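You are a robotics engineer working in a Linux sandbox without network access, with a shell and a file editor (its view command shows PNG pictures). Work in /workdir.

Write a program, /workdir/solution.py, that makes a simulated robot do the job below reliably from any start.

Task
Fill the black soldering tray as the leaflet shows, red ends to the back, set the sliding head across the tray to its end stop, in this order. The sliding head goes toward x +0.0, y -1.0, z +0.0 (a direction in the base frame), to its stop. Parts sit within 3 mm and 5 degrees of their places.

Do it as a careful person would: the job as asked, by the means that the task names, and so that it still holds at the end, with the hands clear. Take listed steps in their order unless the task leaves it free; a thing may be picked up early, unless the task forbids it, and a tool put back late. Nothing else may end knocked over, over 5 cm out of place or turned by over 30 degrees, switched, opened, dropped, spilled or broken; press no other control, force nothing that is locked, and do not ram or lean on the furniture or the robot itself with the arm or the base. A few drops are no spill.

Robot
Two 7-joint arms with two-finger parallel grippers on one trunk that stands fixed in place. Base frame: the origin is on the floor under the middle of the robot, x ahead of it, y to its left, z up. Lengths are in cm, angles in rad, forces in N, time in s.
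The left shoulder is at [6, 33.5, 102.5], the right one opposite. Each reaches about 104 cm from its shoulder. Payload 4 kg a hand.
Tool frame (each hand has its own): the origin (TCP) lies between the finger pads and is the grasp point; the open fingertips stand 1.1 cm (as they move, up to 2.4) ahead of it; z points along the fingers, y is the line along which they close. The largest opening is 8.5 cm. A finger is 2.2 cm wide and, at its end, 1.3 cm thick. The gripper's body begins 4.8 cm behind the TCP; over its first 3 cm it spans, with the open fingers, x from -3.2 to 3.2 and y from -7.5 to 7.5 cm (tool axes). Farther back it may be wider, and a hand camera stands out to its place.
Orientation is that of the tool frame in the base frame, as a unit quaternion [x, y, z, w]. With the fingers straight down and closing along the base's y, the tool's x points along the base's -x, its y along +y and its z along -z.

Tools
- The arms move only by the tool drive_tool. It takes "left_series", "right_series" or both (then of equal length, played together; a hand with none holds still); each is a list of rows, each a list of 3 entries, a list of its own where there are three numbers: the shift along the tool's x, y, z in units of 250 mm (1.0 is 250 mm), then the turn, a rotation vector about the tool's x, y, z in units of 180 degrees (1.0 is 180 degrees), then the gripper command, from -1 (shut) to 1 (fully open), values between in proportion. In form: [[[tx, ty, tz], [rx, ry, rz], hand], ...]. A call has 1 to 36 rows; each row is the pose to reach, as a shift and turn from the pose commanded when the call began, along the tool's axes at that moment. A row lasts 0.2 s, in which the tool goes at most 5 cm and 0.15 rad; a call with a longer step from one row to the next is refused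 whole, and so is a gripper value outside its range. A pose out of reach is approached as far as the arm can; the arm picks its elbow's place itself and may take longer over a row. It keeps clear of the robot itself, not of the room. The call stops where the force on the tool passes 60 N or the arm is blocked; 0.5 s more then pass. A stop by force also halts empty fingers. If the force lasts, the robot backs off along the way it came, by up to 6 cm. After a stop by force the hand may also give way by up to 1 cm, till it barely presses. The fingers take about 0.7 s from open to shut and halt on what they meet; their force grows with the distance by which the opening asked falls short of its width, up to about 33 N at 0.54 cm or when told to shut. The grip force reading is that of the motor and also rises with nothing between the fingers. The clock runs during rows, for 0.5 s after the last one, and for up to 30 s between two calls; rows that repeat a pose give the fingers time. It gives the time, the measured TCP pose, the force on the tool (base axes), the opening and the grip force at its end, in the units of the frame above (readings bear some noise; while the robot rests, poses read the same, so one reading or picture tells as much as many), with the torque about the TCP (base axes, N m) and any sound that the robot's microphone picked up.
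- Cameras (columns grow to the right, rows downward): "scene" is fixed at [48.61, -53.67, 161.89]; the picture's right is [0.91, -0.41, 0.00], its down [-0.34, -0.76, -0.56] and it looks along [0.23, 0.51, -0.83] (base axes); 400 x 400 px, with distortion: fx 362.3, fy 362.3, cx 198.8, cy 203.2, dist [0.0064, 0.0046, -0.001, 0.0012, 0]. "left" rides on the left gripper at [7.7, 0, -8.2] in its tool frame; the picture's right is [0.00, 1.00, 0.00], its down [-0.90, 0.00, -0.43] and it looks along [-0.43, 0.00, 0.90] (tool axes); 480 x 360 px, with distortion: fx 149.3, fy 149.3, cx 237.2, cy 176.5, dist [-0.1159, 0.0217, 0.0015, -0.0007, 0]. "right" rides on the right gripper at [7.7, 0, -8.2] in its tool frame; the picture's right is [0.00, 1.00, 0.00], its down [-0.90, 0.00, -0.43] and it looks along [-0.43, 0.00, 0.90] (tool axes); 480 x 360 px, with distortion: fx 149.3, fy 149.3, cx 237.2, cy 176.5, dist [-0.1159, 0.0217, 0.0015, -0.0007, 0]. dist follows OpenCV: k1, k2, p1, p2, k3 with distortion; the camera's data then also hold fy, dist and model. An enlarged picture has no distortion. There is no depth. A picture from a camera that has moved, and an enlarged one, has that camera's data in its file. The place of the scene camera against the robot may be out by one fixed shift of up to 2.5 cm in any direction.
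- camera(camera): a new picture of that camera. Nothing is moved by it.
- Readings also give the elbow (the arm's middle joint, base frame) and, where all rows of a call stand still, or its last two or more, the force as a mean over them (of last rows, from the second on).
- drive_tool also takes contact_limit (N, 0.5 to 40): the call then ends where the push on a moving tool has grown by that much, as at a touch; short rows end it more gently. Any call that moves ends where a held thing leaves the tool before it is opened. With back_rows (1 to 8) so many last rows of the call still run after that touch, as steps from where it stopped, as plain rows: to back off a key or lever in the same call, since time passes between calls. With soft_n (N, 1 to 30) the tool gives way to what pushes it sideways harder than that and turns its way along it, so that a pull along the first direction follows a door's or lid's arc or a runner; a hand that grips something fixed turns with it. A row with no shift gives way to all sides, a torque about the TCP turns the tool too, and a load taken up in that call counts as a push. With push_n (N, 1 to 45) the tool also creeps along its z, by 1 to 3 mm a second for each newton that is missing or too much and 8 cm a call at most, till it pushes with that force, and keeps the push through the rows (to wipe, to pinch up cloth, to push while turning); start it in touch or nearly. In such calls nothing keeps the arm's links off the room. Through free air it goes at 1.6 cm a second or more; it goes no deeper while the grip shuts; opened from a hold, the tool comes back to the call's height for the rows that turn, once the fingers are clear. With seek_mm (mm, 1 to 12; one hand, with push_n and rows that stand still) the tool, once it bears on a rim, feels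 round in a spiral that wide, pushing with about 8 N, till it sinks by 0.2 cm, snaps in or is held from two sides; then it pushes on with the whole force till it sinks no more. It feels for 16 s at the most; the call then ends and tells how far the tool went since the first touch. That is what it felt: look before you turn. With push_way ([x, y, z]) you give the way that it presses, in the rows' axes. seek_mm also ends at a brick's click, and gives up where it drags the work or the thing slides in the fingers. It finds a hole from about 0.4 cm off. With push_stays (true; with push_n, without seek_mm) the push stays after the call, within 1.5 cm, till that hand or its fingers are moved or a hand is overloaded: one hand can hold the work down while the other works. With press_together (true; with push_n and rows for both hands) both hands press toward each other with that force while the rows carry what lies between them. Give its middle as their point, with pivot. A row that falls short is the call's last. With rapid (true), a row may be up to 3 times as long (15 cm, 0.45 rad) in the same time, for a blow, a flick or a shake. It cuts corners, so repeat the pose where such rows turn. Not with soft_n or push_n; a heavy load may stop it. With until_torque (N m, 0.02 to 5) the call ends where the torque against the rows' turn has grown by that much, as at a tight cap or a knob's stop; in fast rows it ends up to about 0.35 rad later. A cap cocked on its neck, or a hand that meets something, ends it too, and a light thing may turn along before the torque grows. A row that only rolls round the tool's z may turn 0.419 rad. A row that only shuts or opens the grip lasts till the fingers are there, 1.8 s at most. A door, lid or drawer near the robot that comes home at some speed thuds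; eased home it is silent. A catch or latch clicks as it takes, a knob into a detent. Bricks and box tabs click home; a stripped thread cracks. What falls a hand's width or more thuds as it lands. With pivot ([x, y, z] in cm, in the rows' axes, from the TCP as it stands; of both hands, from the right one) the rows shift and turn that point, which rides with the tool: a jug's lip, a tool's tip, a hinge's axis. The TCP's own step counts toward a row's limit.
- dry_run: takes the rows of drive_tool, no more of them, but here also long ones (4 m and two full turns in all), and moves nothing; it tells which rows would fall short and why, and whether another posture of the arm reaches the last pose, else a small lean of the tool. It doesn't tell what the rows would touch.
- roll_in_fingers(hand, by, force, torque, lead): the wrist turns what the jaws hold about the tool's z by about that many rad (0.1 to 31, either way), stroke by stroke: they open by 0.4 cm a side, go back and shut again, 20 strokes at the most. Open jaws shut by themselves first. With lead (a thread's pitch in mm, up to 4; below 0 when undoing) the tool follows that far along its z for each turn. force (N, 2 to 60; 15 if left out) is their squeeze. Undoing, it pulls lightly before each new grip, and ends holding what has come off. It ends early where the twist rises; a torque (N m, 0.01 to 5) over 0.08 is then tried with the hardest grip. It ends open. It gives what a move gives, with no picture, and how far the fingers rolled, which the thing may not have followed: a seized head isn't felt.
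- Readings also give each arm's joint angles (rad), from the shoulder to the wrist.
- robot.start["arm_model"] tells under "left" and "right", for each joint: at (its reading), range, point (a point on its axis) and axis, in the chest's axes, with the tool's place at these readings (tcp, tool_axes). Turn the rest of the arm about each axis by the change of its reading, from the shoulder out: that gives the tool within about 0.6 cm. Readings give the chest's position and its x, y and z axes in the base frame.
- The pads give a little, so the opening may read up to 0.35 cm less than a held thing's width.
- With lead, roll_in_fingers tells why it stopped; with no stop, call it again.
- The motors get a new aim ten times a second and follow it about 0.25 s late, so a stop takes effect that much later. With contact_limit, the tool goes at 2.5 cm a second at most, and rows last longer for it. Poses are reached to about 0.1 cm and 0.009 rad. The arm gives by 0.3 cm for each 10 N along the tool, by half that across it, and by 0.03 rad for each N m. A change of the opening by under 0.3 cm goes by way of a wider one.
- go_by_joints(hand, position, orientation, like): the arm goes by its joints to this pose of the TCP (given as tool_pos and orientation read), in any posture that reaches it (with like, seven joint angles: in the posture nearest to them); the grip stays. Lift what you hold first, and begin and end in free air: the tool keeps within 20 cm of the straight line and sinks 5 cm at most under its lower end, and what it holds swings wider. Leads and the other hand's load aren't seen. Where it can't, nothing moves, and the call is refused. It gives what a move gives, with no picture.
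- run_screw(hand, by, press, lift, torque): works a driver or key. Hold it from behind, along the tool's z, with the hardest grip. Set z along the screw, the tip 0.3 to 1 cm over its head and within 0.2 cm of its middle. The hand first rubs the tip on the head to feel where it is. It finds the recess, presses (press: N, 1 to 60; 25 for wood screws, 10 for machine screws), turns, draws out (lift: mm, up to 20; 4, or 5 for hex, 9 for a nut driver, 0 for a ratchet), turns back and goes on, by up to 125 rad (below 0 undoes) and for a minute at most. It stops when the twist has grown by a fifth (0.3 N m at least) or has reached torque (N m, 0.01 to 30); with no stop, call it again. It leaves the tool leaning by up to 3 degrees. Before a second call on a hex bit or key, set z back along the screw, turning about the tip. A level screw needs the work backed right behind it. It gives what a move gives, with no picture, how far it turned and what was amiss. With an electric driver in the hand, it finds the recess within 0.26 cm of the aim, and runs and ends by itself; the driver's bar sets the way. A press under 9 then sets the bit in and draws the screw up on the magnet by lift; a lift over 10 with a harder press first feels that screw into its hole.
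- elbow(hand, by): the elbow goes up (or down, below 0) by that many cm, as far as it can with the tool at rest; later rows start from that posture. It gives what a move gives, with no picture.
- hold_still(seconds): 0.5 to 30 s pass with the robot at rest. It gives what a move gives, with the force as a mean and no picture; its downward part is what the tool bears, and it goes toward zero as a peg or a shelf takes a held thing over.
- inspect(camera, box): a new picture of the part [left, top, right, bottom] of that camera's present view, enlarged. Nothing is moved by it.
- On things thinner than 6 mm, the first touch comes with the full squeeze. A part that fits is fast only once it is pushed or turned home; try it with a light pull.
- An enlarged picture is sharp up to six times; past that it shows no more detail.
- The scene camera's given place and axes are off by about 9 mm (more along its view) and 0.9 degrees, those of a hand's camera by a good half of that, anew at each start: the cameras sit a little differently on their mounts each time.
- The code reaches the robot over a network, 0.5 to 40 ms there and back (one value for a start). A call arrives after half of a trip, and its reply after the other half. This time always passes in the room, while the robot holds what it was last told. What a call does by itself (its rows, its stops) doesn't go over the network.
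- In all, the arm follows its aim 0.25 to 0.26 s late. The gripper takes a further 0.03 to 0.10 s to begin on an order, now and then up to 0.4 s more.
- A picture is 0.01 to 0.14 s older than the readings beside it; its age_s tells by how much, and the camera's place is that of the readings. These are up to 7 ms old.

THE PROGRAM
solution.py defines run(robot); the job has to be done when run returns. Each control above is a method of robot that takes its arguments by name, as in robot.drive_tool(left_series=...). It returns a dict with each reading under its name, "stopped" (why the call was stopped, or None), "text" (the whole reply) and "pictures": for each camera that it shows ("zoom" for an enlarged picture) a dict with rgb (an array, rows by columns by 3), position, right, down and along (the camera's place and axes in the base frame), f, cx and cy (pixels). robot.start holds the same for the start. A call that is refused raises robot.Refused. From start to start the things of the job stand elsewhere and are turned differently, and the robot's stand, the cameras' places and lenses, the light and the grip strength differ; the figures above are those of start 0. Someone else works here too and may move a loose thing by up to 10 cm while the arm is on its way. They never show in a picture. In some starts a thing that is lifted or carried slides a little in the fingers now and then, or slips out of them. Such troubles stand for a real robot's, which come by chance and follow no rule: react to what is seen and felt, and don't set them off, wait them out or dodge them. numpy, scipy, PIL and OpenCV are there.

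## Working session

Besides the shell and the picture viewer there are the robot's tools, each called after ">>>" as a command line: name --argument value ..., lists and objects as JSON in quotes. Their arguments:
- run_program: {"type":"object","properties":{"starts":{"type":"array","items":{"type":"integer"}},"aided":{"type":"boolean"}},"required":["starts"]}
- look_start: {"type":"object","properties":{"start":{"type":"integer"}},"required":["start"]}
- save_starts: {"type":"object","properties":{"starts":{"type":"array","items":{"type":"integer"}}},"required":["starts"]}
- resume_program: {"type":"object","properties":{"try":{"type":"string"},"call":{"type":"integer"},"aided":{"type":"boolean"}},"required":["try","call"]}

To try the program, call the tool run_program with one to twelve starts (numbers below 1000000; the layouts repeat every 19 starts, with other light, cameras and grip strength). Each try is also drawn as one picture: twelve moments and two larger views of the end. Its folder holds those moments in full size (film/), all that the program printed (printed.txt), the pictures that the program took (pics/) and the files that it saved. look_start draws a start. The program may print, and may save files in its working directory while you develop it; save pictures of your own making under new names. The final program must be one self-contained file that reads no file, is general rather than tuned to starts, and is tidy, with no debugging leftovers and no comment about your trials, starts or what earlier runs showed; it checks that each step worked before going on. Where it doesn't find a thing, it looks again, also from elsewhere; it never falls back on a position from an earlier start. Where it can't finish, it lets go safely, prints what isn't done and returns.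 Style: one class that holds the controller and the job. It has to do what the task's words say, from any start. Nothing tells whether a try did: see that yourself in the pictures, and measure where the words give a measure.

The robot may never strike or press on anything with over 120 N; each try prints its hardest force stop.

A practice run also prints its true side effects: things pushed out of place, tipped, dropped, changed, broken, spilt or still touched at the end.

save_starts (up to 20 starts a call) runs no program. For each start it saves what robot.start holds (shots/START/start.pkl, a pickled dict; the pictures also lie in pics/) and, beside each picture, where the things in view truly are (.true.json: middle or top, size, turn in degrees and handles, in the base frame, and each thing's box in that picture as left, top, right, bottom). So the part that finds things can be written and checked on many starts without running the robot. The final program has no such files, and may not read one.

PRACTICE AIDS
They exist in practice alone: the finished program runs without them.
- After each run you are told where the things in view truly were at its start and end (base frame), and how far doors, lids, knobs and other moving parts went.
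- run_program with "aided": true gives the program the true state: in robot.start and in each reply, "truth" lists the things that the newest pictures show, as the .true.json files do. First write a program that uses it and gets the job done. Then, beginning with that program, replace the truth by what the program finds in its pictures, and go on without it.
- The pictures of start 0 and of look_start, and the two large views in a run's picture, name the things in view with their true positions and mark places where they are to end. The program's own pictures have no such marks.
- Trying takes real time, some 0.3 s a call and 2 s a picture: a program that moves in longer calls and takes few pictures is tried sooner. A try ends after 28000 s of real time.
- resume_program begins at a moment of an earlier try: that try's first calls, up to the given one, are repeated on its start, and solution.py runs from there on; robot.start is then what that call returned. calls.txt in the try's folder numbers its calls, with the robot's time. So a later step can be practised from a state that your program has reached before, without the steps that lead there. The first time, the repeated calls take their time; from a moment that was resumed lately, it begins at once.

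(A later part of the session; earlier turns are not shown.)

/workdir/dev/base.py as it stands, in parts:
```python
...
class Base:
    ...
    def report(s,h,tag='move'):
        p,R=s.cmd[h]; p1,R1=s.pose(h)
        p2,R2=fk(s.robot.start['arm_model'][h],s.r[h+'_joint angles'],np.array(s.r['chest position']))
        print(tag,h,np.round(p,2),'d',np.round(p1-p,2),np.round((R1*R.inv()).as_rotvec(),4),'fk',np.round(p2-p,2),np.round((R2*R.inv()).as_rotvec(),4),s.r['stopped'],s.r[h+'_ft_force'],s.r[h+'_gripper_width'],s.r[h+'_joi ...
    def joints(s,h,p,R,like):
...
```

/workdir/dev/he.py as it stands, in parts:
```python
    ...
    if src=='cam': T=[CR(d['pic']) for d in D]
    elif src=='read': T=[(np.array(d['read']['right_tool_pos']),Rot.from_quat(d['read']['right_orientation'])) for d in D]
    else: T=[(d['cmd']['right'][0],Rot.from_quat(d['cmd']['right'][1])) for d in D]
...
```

View /tmp/a.png

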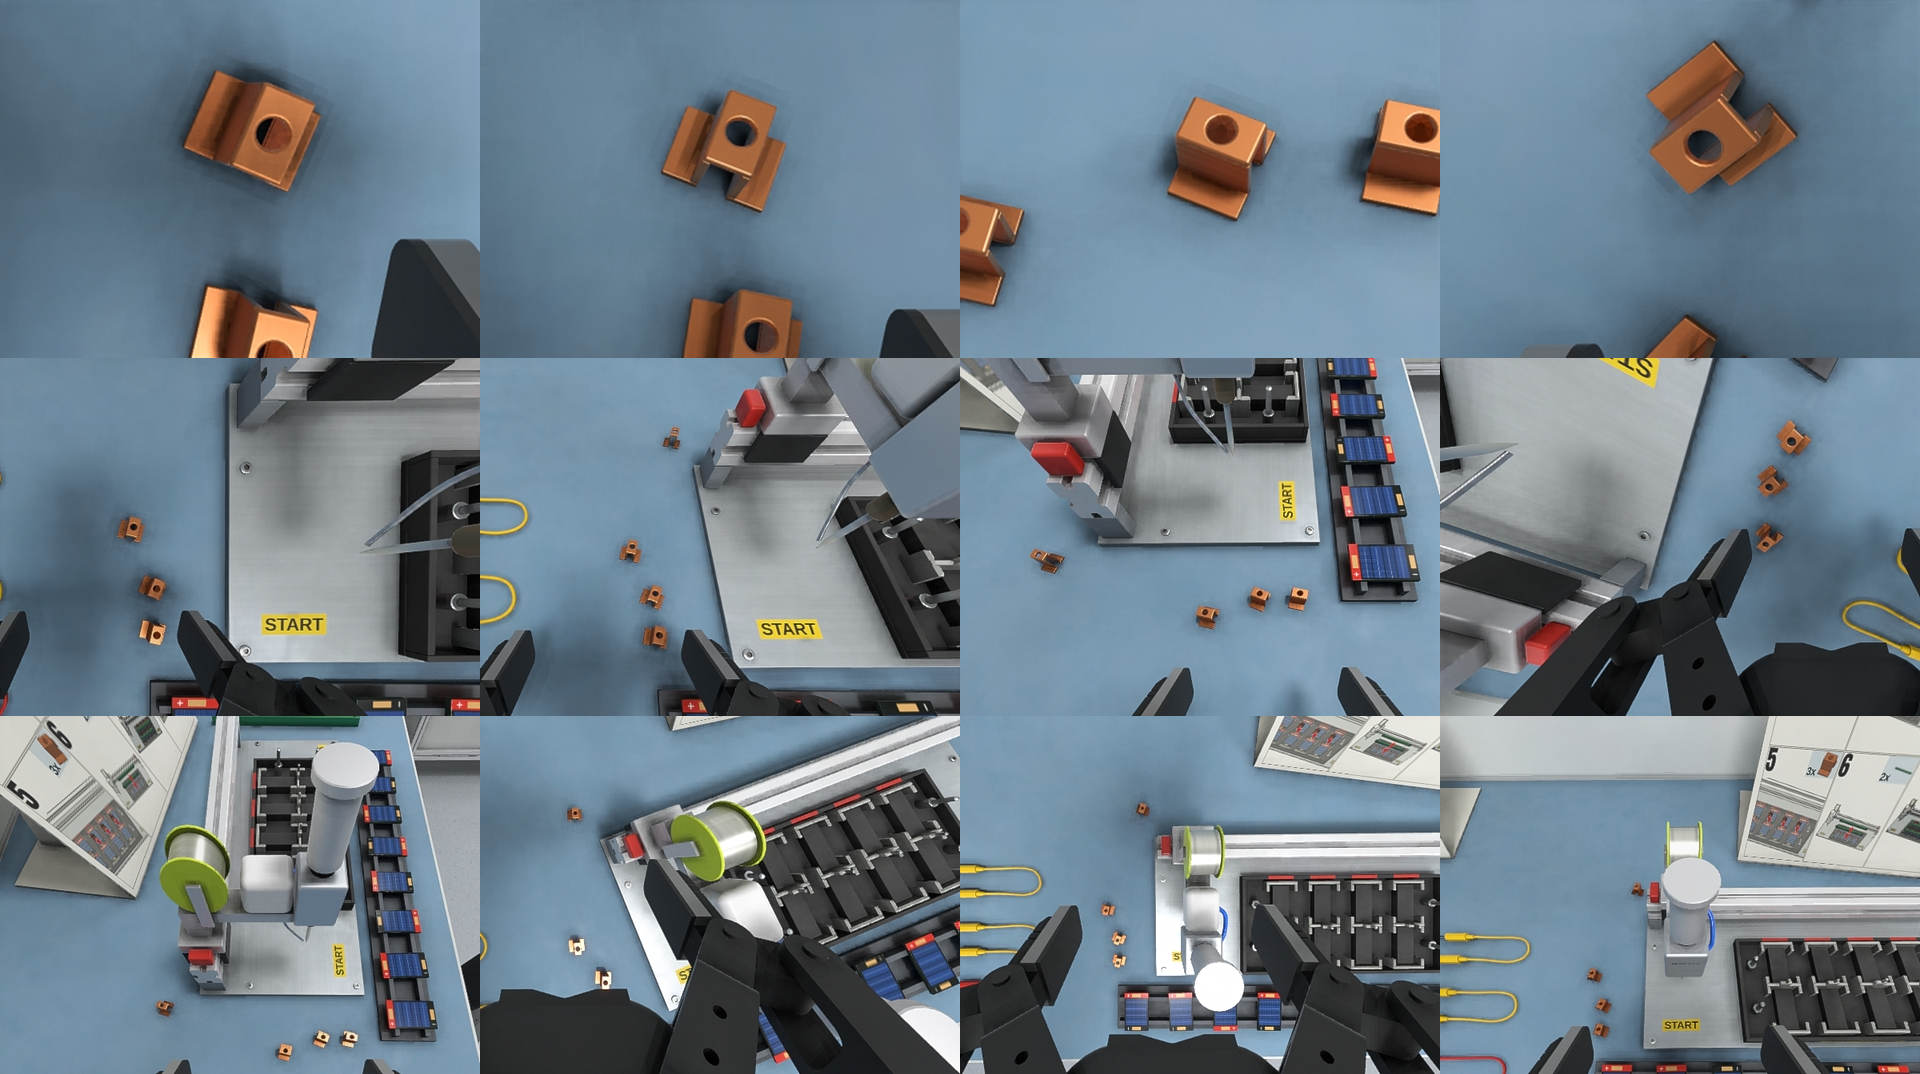

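View /tmp/b.png

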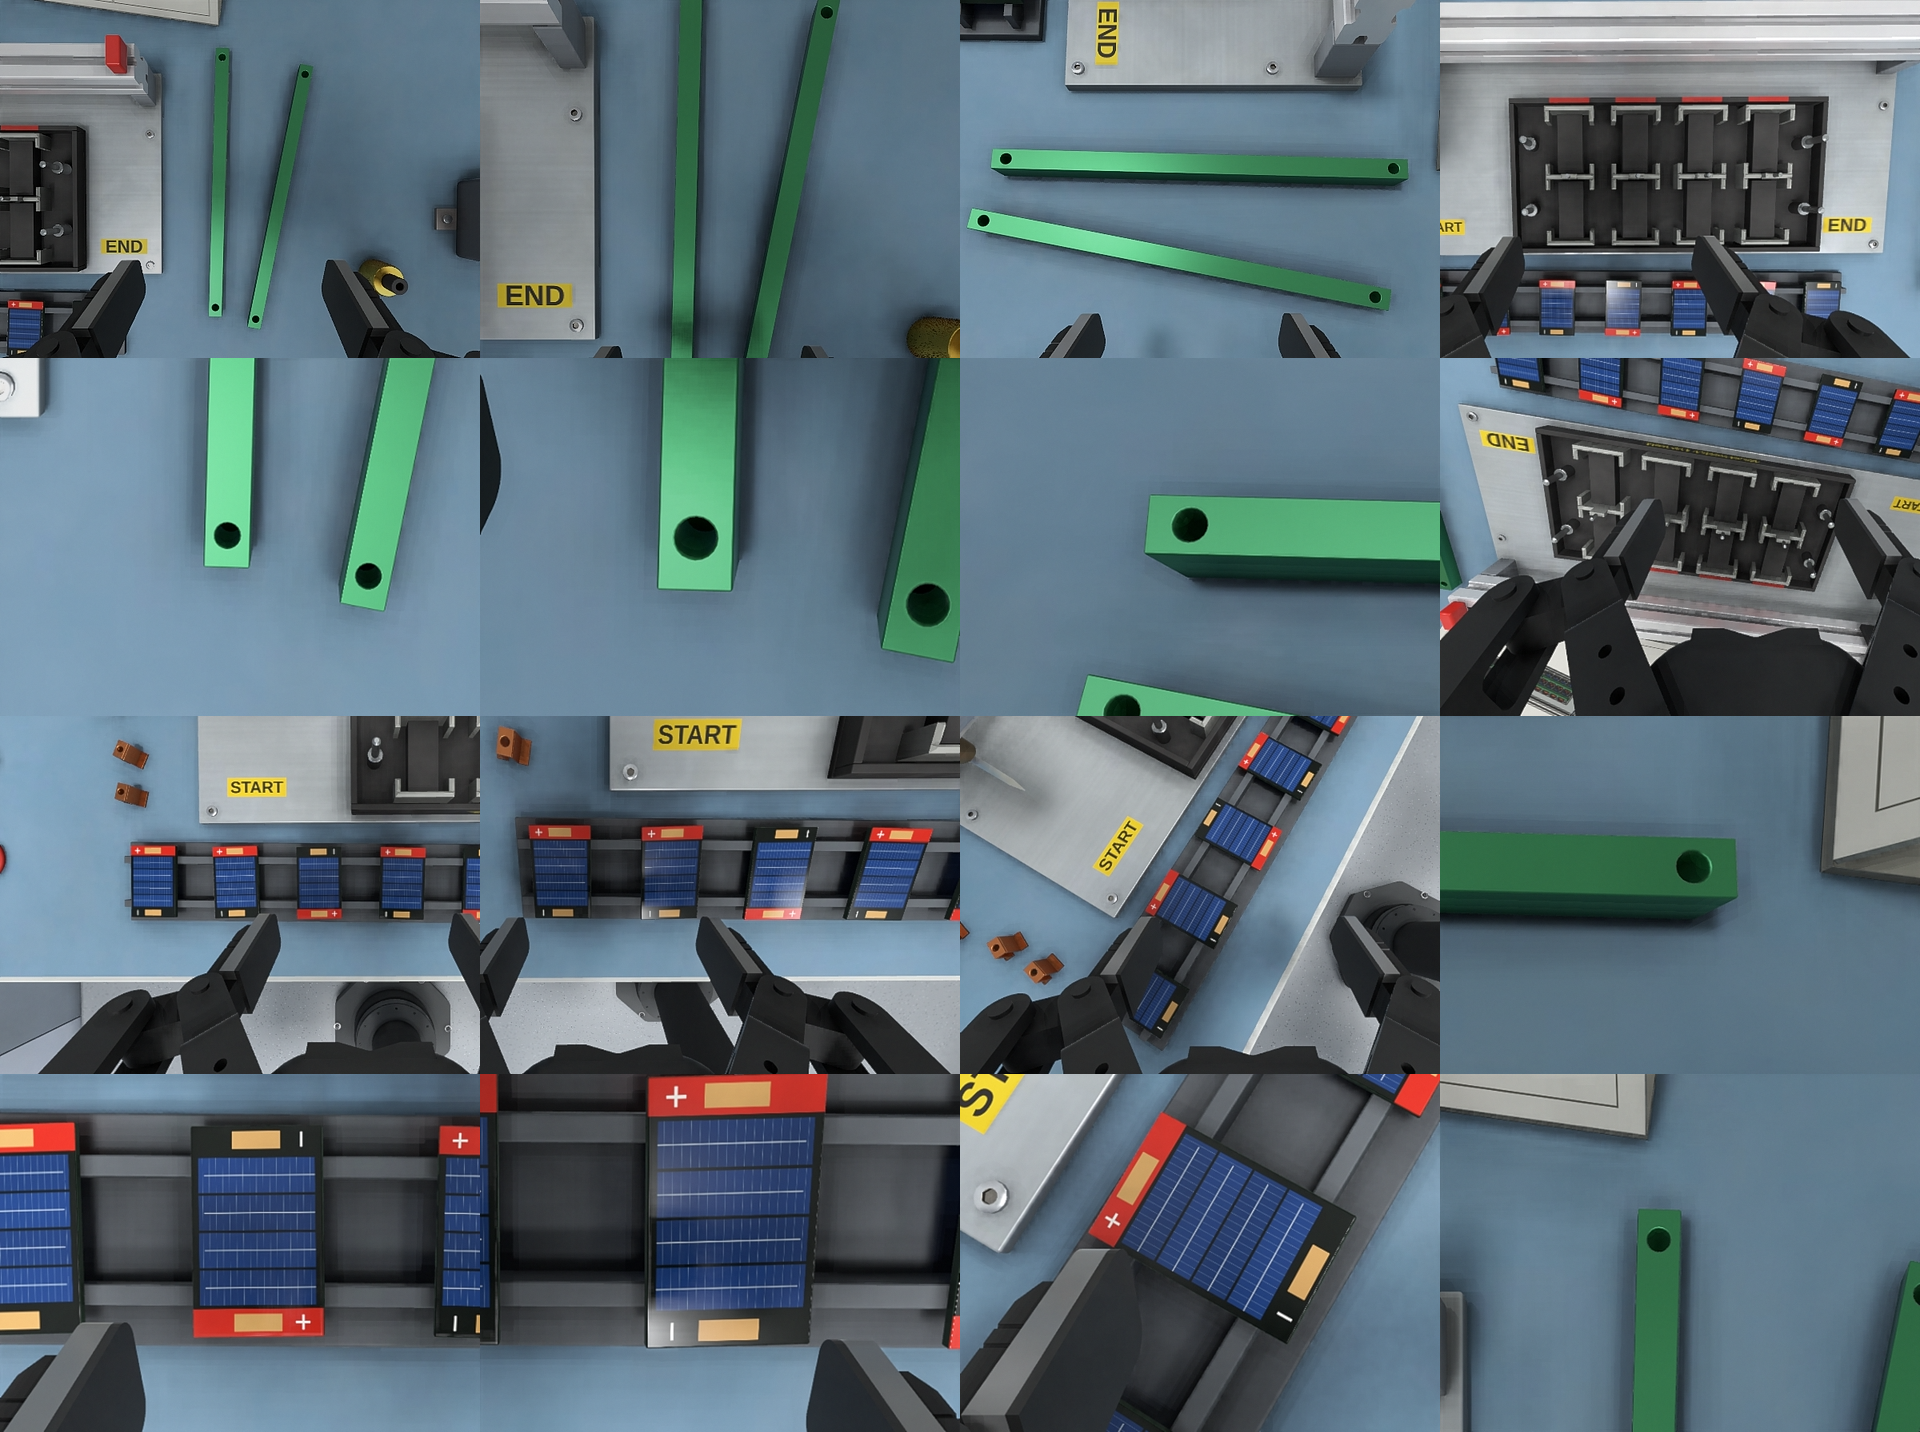

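```bash
cd /workdir; cat > dev/core.py <<'EOF'
import numpy as np, cv2, pickle
from types import SimpleNamespace as Rec
from scipy.spatial.transform import Rotation as Rot
from scipy.optimize import least_squares
np.set_printoptions(suppress=True,precision=3,linewidth=160)
def frame(position=(0,0,0), rotation=None):
    T=np.eye(4); T[:3,3]=position
    if rotation is not None: T[:3,:3]=rotation.as_matrix()
    return T
def twist(x): return frame(x[:3],Rot.from_rotvec(x[3:6]))
def untwist(T): return np.r_[T[:3,3],Rot.from_matrix(T[:3,:3]).as_rotvec()]
inv=np.linalg.inv
def carry(T,P): return np.asarray(P,float)@T[:3,:3].T+T[:3,3]
def flat(p,yaw): return frame(p,Rot.from_euler('z',yaw,degrees=True))
def yaw_of(T): return np.degrees(np.arctan2(T[1,0],T[0,0]))
def load(f): return pickle.load(open(f,'rb'))
def show(f,im): cv2.imwrite(f,np.ascontiguousarray(im[:,:,::-1]) if im.ndim==3 else im)
NOMINAL=frame([7.7,0,-8.2],Rot.from_matrix(np.array([[0,1,0],[-.9026,0,-.4305],[-.4305,0,.9026]]).T))
def getview(f,mount=None):
    d=load(f); h=d['hand']; p=d['pic']; r=d['read']
    tool=frame(r[h+'_tool_pos'],Rot.from_quat(r[h+'_orientation']))
    v=Rec(rgb=p['rgb'],f=p['f'],c=np.array([p['cx'],p['cy']]),tool=tool,T=tool@(NOMINAL if mount is None else mount),width=r[h+'_gripper_width'])
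    v.log=cv2.GaussianBlur(np.log(v.rgb.astype(np.float32)+20),(0,0),0.7)
    return v
def pix(v,P):
    Q=carry(inv(v.T),P); return v.c+v.f*Q[...,:2]/Q[...,2:]
def rays(v,uv):
    n=(np.asarray(uv,float)-v.c)/v.f
    return np.concatenate([n,np.ones(n.shape[:-1]+(1,))],-1)@v.T[:3,:3].T
def onplane(v,uv,z):
    d=rays(v,uv); return v.T[:3,3]+d*(z-v.T[2,3])/d[...,2:]
def tri(obs):
    A=np.zeros((3,3));b=np.zeros(3)
    for v,uv in obs:
        d=rays(v,uv); d/=np.linalg.norm(d); M=np.eye(3)-np.outer(d,d); A+=M; b+=M@v.T[:3,3]
    P=np.linalg.solve(A,b)
    return P,[np.round(pix(v,P)-uv,1).tolist() for v,uv in obs]
def ortho(v,T,x0,x1,y0,y1,res=0.02):
    X,Y=np.meshgrid(np.arange(x1,x0,-res),np.arange(y1,y0,-res),indexing='ij')
    uv=pix(v,carry(T,np.stack([X,Y,0*X],-1))).astype(np.float32)
    return cv2.remap(v.rgb,uv[...,0],uv[...,1],cv2.INTER_CUBIC)
def grid(im,x1,y1,res,step=1):
    im=im.copy()
    for x in np.arange(np.floor(x1),x1-im.shape[0]*res,-step):
        r=int(round((x1-x)/res)); cv2.line(im,(0,r),(12,r),(255,255,0),1); cv2.putText(im,f'{x:g}',(14,r+4),0,0.4,(255,255,0))
    for y in np.arange(np.floor(y1),y1-im.shape[1]*res,-step):
        c=int(round((y1-y)/res)); cv2.line(im,(c,0),(c,12),(255,255,0),1); cv2.putText(im,f'{y:g}',(c-6,24),0,0.4,(255,255,0))
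    return im
LIGHT,RED=(1/3,1/3,1/3),(1,-1,0)
def line(a,b,colour,step=0.3):
    """samples on a straight edge; the colour lies to the left of a->b seen from above"""
    a,b=np.array(a,float),np.array(b,float); L=np.linalg.norm(b-a); n=max(1,int(L/step))
    P=a+np.outer((np.arange(n)+1)/(n+1),b-a)
    return np.hstack([P,np.tile((b-a)/L,(n,1)),np.tile(colour,(n,1))])
def outline(corners,z,colour,step=0.3):
    return np.vstack([line((*a,z),(*b,z),colour,step) for a,b in zip(corners,corners[1:]+corners[:1])])
def rectangle(x0,x1,y0,y1,z,colour,step=0.3): return outline([(x0,y0),(x1,y0),(x1,y1),(x0,y1)],z,colour,step)
def circle(c,r,colour,n=12):
    t=np.arange(n)*2*np.pi/n; N=np.stack([np.cos(t),np.sin(t),0*t],1)
    return np.hstack([c+r*N,np.cross((0,0,1),N),np.tile(colour,(n,1))])
def tray_edges():
    E=[]
    for y in (-9.3,-3.1,3.1,9.3):
        half=[(0.2,-1.86),(1.2,-1.86),(1.2,-2.26),(-1.2,-2.26),(-1.2,-1.86),(-0.2,-1.86),(-.2,-1.0)]
        for s in (1,-1):
            pts=[(.2,-1.0)]+half
            pts=[(s*a,y+s*b,0) for a,b in pts[::-1]]
            E+=[line(a,b,LIGHT) for a,b in zip(pts,pts[1:])]
            E.append(outline([(s*a,y+s*b) for a,b in [(5.12,-2.26),(6.52,-2.26),(6.52,2.26),(5.12,2.26),(5.12,1.86),(6.12,1.86),(6.12,-1.86),(5.12,-1.86)]],0,LIGHT))
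        E.append(rectangle(6.9,7.39,y-1.88,y+1.88,-.36,RED))
    for x in (-3.16,3.16):
        for y in (-13.1,13.1): E+= [circle((x,y,-.245),.595,LIGHT),circle((x,y,1.52),.3,LIGHT,8)]
    E.append(rectangle(-7.39,7.39,-14.98,14.98,-.36,-np.array(LIGHT),.8))
    return np.vstack(E)
def find_edges(v,P,Tn,W,reach):
    uv=pix(v,P); t=pix(v,P+.01*Tn)-uv; t/=np.linalg.norm(t,axis=1,keepdims=True)+1e-12
    n=np.stack([-t[:,1],t[:,0]],1)
    s=np.arange(-reach-.5,reach+.75,.5)
    q=(uv[:,None,None]+s[:,None,None]*n[:,None,None]+np.array([-1.5,0,1.5])[:,None]*t[:,None,None]).astype(np.float32).reshape(len(P),-1,2)
    prof=(cv2.remap(v.log,q[...,0],q[...,1],cv2.INTER_LINEAR,borderMode=cv2.BORDER_REPLICATE)*W[:,None]).sum(2).reshape(len(P),-1,3).mean(2)
    g=prof[:,:-2]-prof[:,2:]; s=s[1:-1]
    i=np.clip((g*np.exp(-.5*(s/reach)**2)).argmax(1),1,len(s)-2); r=np.arange(len(P))
    a,b,c=g[r,i-1],g[r,i],g[r,i+1]
    off=s[i]+.5*np.clip((a-c)/(2*(a-2*b+c)-1e-9),-1,1)
    inside=(uv>3).all(1)&(uv<np.array(v.rgb.shape[1::-1])-4).all(1)
    return uv+off[:,None]*n,n,np.where((b>=a)&(b>=c)&inside,b,0),inside
def fit(v,E,T,reaches=(.5,.3,.15,.08),sig=(1,1,1,.05,.05,.05)):
    T0=T.copy()
    for cm in reaches:
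        P=carry(T,E[:,:3]); d=np.linalg.norm(T[:3,3]-v.T[:3,3])
        q,n,st,ins=find_edges(v,P,E[:,3:6]@T[:3,:3].T,E[:,6:9],max(2,cm*v.f/d))
        ok=st>.03; q,n,L=q[ok],n[ok],E[ok,:3]
        for k in range(4):
            r=((pix(v,carry(T,L))-q)*n).sum(1)
            J=np.stack([(((pix(v,carry(T@twist(1e-4*e),L))-q)*n).sum(1)-r)/1e-4 for e in np.eye(6)],1)
            w=1/(1+(r/max(.5,1.5*np.median(abs(r))))**2); pr=1/np.array(sig)**2
            dx=-np.linalg.solve(J.T@(J*w[:,None])+np.diag(pr),J.T@(w*r)+pr*untwist(inv(T0)@T))
            T=T@twist(dx)
    return T,(abs(r)<1).sum()/ins.sum(),np.median(abs(r))
def overlay(v,P,s=2,col=(255,0,255),im=None):
    if im is None: im=cv2.resize(v.rgb,None,fx=s,fy=s,interpolation=cv2.INTER_CUBIC)
    for u,w in (pix(v,P)+.5)*s-.5:
        if abs(u)<5000 and abs(w)<5000: cv2.circle(im,(int(u*16),int(w*16)),20,col,-1,16,4)
    return im
def calibrate(files):
    E=tray_edges(); S=[]
    for f in files:
        v=getview(f); T,sc,m=fit(v,E,flat([70.5,-2,76.56],0),(.8,.5,.3,.15,.08)); S.append((v.tool,inv(v.T)@T)); print(f,sc,m,untwist(T))
    def f(z):
        M=NOMINAL@twist(z[:6]); Ti=inv(flat([70.5,-2,76.56],0)@twist(z[6:]))
        return np.concatenate([untwist(Ti@tool@M@C)*[1,1,1,30,30,30] for tool,C in S])
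    s=least_squares(f,np.zeros(12)); print(s.x,np.sqrt((s.fun.reshape(-1,6)**2).mean(0)))
    print('sd',np.sqrt(np.diag(inv(s.jac.T@s.jac)))*.04)
    return NOMINAL@twist(s.x[:6])
EOF
python3 -c "
exec(open('dev/core.py').read())
MR=calibrate([f'runs/005_start1/v{k}_all.pkl' for k in range(8)])
ML=calibrate([f'runs/006_start1/t{k}_all.pkl' for k in range(5)])
pickle.dump(dict(left=ML,right=MR),open('dev/mounts1.pkl','wb'))
print(ML,MR)
R='runs/006_start1/'
v=getview(R+'p0_0.pkl',ML); v2=getview(R+'p1_0.pkl',ML)
a=grid(ortho(v,flat([57.4,15.6,75.7],180),-3.5,3.5,-3,3,.01),3.5,3,.01,.5)
b=grid(ortho(v2,flat([57.5,22.3,75.7],1),-3.5,3.5,-3,3,.01),3.5,3,.01,.5)
c=grid(ortho(getview(R+'l1_0.pkl',ML),flat([68.4,31.8,75.4],-23),-1.75,1.75,-1.5,1.5,.005),1.75,1.5,.005,.25)
d=grid(ortho(getview(R+'l1_0.pkl',ML),flat([68.4,31.8,74.15],-23),-1.75,1.75,-1.5,1.5,.005),1.75,1.5,.005,.25)
e=grid(ortho(getview(R+'b1_0.pkl',MR),flat([72.2,-31.2,75.2],-2)@flat([-13.1,0,0],0),-1.75,1.75,-1.5,1.5,.005),1.75,1.5,.005,.25)
f=grid(ortho(getview(R+'b0_1.pkl',MR),flat([72.2,-31.2,75.2],-2)@flat([13.1,0,0],0),-1.75,1.75,-1.5,1.5,.005),1.75,1.5,.005,.25)
show('/tmp/a.png',np.vstack([np.hstack([a,b,c]),np.hstack([d,e,f])]))
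"
```

```text
runs/005_start1/v0_all.pkl 0.849624060150376 0.15500696163274005 [70.635 -1.65  76.959 -0.    -0.004  0.001]
runs/005_start1/v1_all.pkl 0.843358395989975 0.18244199674210984 [70.576 -1.715 77.042 -0.001 -0.006  0.002]
runs/005_start1/v2_all.pkl 0.7456140350877193 0.16379176597811917 [70.548 -1.674 76.974 -0.001 -0.008  0.002]
runs/005_start1/v3_all.pkl 0.7562254259501966 0.14141614968280417 [70.298 -1.748 76.947  0.006 -0.004  0.003]
runs/005_start1/v4_all.pkl 0.8778833107191316 0.20876290839955744 [70.183 -1.946 76.936  0.007  0.001  0.003]
runs/005_start1/v5_all.pkl 0.844106463878327 0.10378547603437305 [70.083 -2.019 77.026  0.009  0.007  0.001]
runs/005_start1/v6_all.pkl 0.8125836680053548 0.10075915649088843 [70.232 -1.847 76.993  0.007 -0.002  0.001]
runs/005_start1/v7_all.pkl 0.849624060150376 0.12496704439529063 [70.302 -1.73  77.022 -0.002 -0.005  0.001]
[ 0.327 -0.078  0.481 -0.008 -0.002  0.    -0.018  0.015 -0.04   0.001  0.003  0.001] [0.028 0.034 0.043 0.031 0.03  0.028]
sd [0.025 0.023 0.072 0.001 0.001 0.002 0.023 0.02  0.072 0.001 0.001 0.002]
runs/006_start1/t0_all.pkl 0.7907268170426065 0.22718900839852035 [71.27  -2.318 76.479 -0.002  0.     0.003]
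runs/006_start1/t1_all.pkl 0.8483709273182958 0.2009433993543472 [70.296 -2.713 76.477 -0.003 -0.003  0.003]
runs/006_start1/t2_all.pkl 0.2593984962406015 0.18143108154385768 [70.488 -1.889 76.277 -0.002  0.005  0.003]
runs/006_start1/t3_all.pkl 0.8082706766917294 0.19558310621154643 [70.843 -2.593 76.771 -0.005 -0.001  0.003]
runs/006_start1/t4_all.pkl 0.8243412797992472 0.23525131415223757 [71.189 -2.231 76.297 -0.    -0.007  0.004]
[-0.238  0.427 -0.152 -0.003 -0.001  0.007  0.23  -0.09   0.107 -0.001 -0.001 -0.003] [0.124 0.08  0.061 0.019 0.083 0.02 ]
sd [0.029 0.03  0.08  0.001 0.001 0.002 0.023 0.025 0.081 0.001 0.001 0.002]
[[-0.007 -0.901 -0.434  7.38 ]
 [ 1.    -0.007 -0.001 -0.238]
 [-0.001 -0.434  0.901 -8.521]
 [ 0.     0.     0.     1.   ]] [[-0.001 -0.899 -0.438  7.564]
 [ 1.    -0.    -0.002  0.327]
 [ 0.001 -0.438  0.899 -7.732]
 [ 0.     0.     0.     1.   ]]
```

View /tmp/a.png

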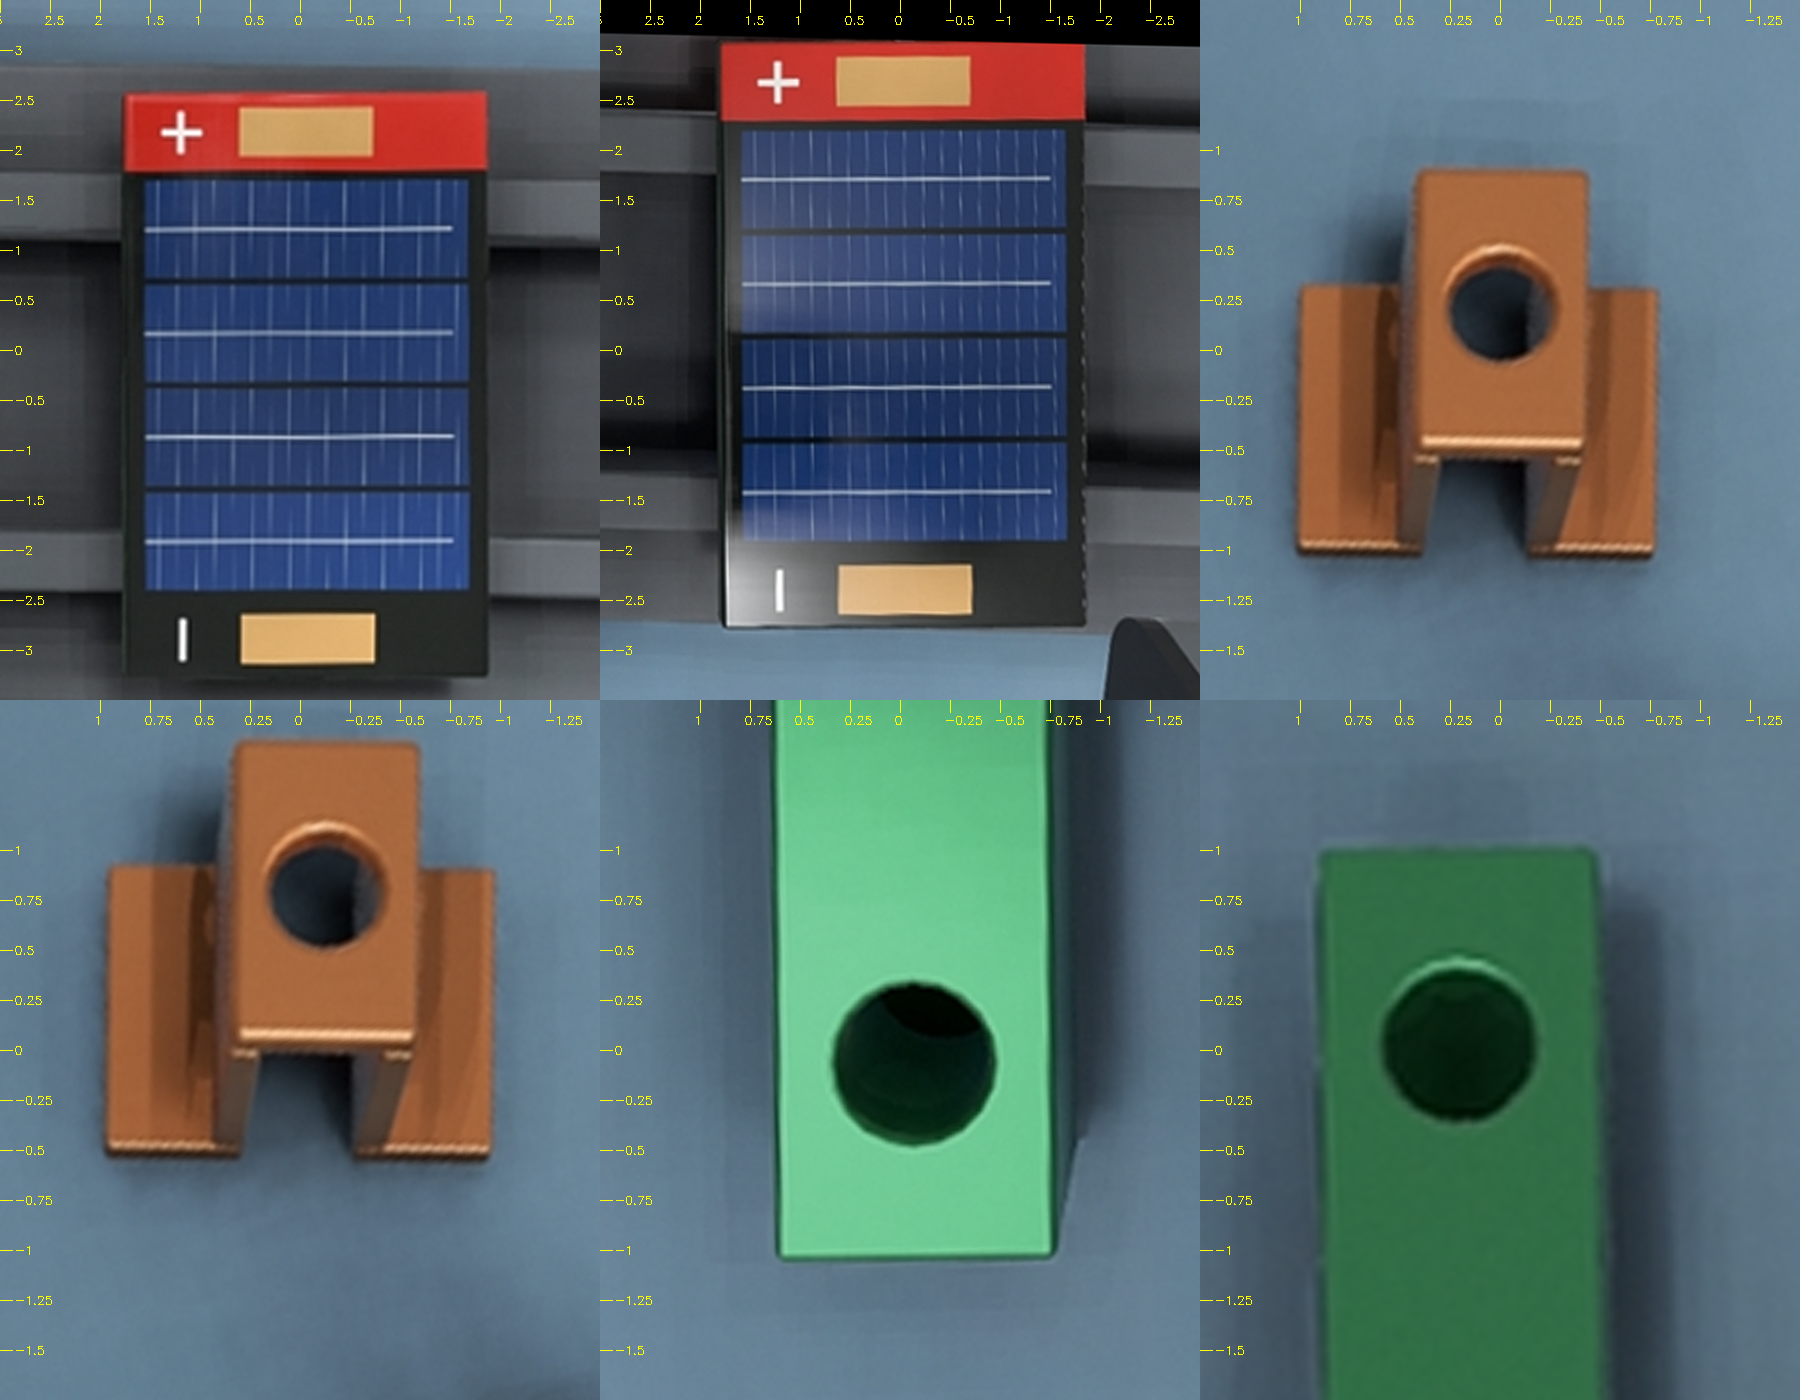

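```bash
cd /workdir; cat >> dev/core.py <<'EOF'
def crop(f,u0,v0,w,h,s=4,tick=20):
    im=load(f)['pic']['rgb'][v0:v0+h,u0:u0+w]
    im=cv2.resize(im,None,fx=s,fy=s,interpolation=cv2.INTER_CUBIC)
    for u in range((u0//tick+1)*tick,u0+w,tick):
        c=int((u-u0+.5)*s); cv2.line(im,(c,0),(c,8),(255,0,255),1); cv2.putText(im,str(u),(c-10,20),0,0.35,(255,0,255))
        for v in range((v0//tick+1)*tick,v0+h,tick): cv2.circle(im,(c,int((v-v0+.5)*s)),1,(255,0,255),-1)
    for v in range((v0//tick+1)*tick,v0+h,tick):
        c=int((v-v0+.5)*s); cv2.line(im,(0,c),(8,c),(255,0,255),1); cv2.putText(im,str(v),(10,c+4),0,0.35,(255,0,255))
    return im
EOF
python3 -c "
exec(open('dev/core.py').read())
M=load('dev/mounts1.pkl')
NOMINAL=NOMINAL@twist([-0.3,0.5,-0.1,0,0,0])
ML=calibrate([f'runs/006_start1/t{k}_all.pkl' for k in range(5)])
M['left']=ML; print(ML)
pickle.dump(M,open('dev/mounts1.pkl','wb'))
R='runs/006_start1/'
show('/tmp/a.png',np.vstack([np.hstack([crop(R+'m0_all.pkl',120,0,320,330,3),crop(R+'m2_all.pkl',100,20,320,330,3)]),np.hstack([crop(R+'m3_all.pkl',130,20,320,330,3),crop(R+'l2_all.pkl',40,0,320,330,3)])]))
"
```

```text
runs/006_start1/t0_all.pkl 0.7844611528822055 0.2279655897678452 [70.779 -2.017 76.608 -0.002 -0.     0.003]
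runs/006_start1/t1_all.pkl 0.8546365914786967 0.20542502389182535 [70.594 -2.22  76.61  -0.003 -0.002  0.004]
runs/006_start1/t2_all.pkl 0.7305764411027569 0.14284006147781822 [70.057 -2.107 76.574 -0.001  0.004  0.003]
runs/006_start1/t3_all.pkl 0.8107769423558897 0.192166901857521 [70.697 -2.019 76.744 -0.005 -0.     0.003]
runs/006_start1/t4_all.pkl 0.821831869510665 0.23845675199001806 [70.778 -1.93  76.601 -0.    -0.007  0.004]
[ 0.084  0.179  0.316 -0.003 -0.001  0.002 -0.034 -0.002 -0.209 -0.001 -0.     0.001] [0.059 0.053 0.043 0.022 0.078 0.02 ]
sd [0.029 0.03  0.08  0.001 0.001 0.002 0.022 0.025 0.081 0.001 0.001 0.002]
[[-0.002 -0.901 -0.433  6.994]
 [ 1.    -0.002 -0.001 -0.216]
 [-0.    -0.433  0.901 -8.297]
 [ 0.     0.     0.     1.   ]]
```

View /tmp/a.png

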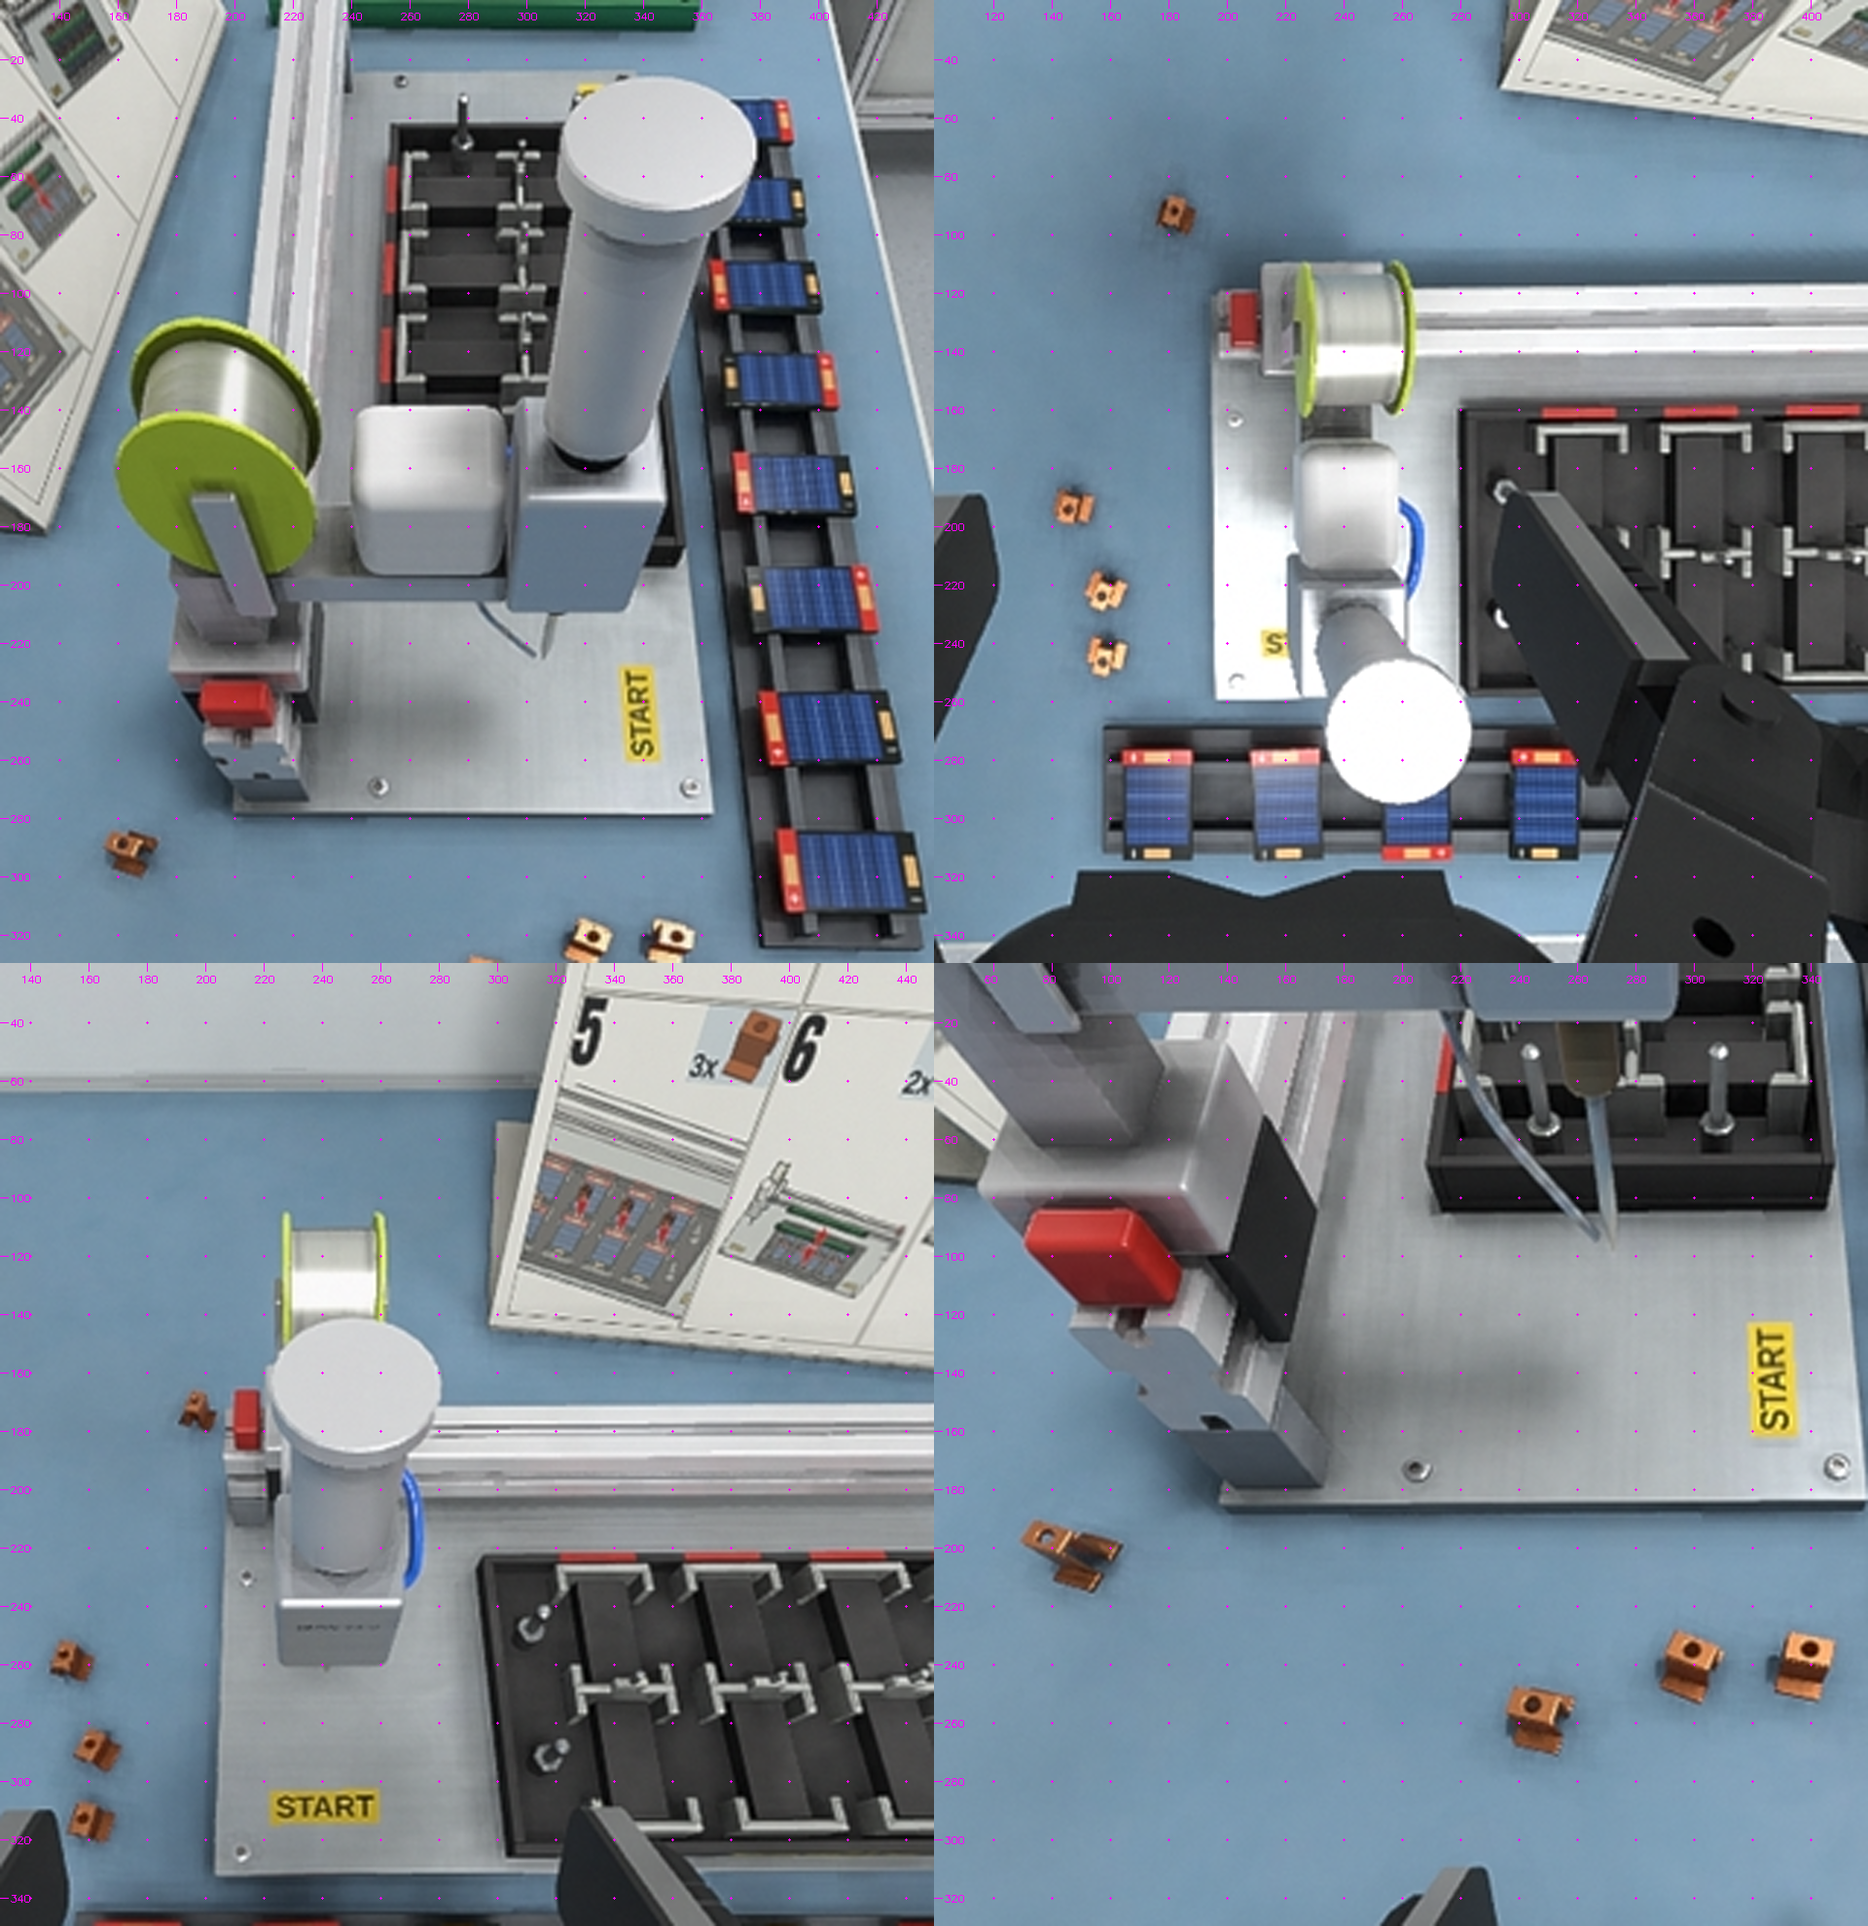

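```bash
cd /workdir; python3 -c "
exec(open('dev/core.py').read())
M=load('dev/mounts1.pkl'); R='runs/006_start1/'
m0,m2,m3,l2=[getview(R+n+'_all.pkl',M['left']) for n in ('m0','m2','m3','l2')]
for n,o in dict(cap=[(m0,(344,49)),(m2,(259,270)),(m3,(250.5,165))],spool=[(m0,(194,169)),(m2,(226,135)),(m3,(227,135))],blk=[(m0,(347,169)),(m3,(225,238))],blkb=[(m0,(334,209)),(m3,(226,260)),(l2,(294,18))],stop=[(m0,(200,235)),(m2,(205,128)),(m3,(213,168)),(l2,(90,88))],plate=[(m0,(363,278)),(m2,(196,259)),(m3,(203,332)),(l2,(357,184))],plate2=[(m0,(200,277)),(l2,(137,183))],tip=[(m0,(305,225)),(l2,(272,97))],carr=[(m0,(177,229)),(m2,(212,110)),(l2,(55,77))],carr2=[(m0,(223,229)),(m2,(212,147)),(l2,(126,77))],rail=[(m0,(190,256)),(m2,(197,119)),(l2,(86,124))],leaf=[(m0,(135,182)),(m2,(293,50)),(m3,(297,144))],link=[(m0,(162,289)),(m2,(182,92)),(m3,(196,169)),(l2,(78,196))],rack=[(m0,(380,324)),(m2,(158,268))],motor=[(m0,(267,152)),(m2,(242,196))]).items(): print(n,*tri(o))
print('cap r',np.linalg.norm(onplane(m2,(259+24.5,270),96.4)-onplane(m2,(259,270),96.4)))
print('spool',onplane(m2,(226,110),89.5),onplane(m2,(226,162),89.5),onplane(m2,(263,135),92))
print('blk',onplane(m3,(267,238),86.5))
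print('shaft',onplane(m0,(315,75),95),onplane(m0,(363,78),95))
show('/tmp/a.png',np.vstack([np.hstack([crop(R+'fing0_z.pkl',0,60,160,220,4,10),crop(R+'fing0_z.pkl',320,60,160,220,4,10),crop(R+'fing2_z.pkl',80,40,150,220,4,10)]),np.hstack([crop(R+'g1_0.pkl',20,40,235,220,4,10),crop(R+'g0_0.pkl',120,80,235,220,4,10)])]))
"
```

```text
cap [70.541 21.036 93.957] [[1.0, 1.9], [-0.1, -0.2], [0.8, -1.5]]
spool [80.64  22.611 87.807] [[0.1, 1.2], [0.2, 0.5], [0.4, -0.9]]
blk [68.707 22.781 88.051] [[0.5, 0.6], [0.4, -0.6]]
blkb [68.534 22.811 83.667] [[1.0, 0.2], [0.2, 0.6], [-2.6, -0.5]]
stop [81.973 24.46  81.653] [[-0.9, 1.0], [0.6, 1.0], [0.8, 2.6], [-8.3, -4.2]]
plate [62.622 25.942 74.401] [[0.6, 0.8], [0.2, 0.4], [0.7, -0.8], [-0.3, 0.0]]
plate2 [83.907 25.805 74.503] [[0.3, -0.4], [-0.4, 0.5]]
tip [70.519 20.668 78.34 ] [[0.8, -0.5], [-1.0, 0.9]]
carr [84.316 23.558 81.486] [[0.9, 0.2], [0.7, 0.2], [-2.7, 0.2]]
carr2 [79.636 23.572 81.474] [[-0.1, 0.6], [0.9, 1.0], [-2.2, 0.1]]
rail [83.434 25.531 79.791] [[0.1, -1.5], [0.0, 0.6], [-1.0, 2.4]]
leaf [94.926 10.626 74.326] [[0.6, 0.0], [0.4, -0.5], [-0.4, 0.1]]
link [88.242 27.844 75.391] [[-0.0, -0.3], [-0.3, 0.0], [0.4, 0.8], [-2.0, -0.1]]
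rack [61.164 31.903 74.2  ] [[-0.8, 0.1], [-0.0, 0.6]]
motor [74.867 21.198 88.179] [[0.7, -0.3], [-0.2, -0.6]]
cap r 1.4935708477145941
spool [82.793 22.792 89.5  ] [78.121 22.832 89.5  ] [80.309 20.15  92.   ]
blk [69.494 19.051 86.5  ]
shaft [72.503 24.755 95.   ] [70.322 24.951 95.   ]
```

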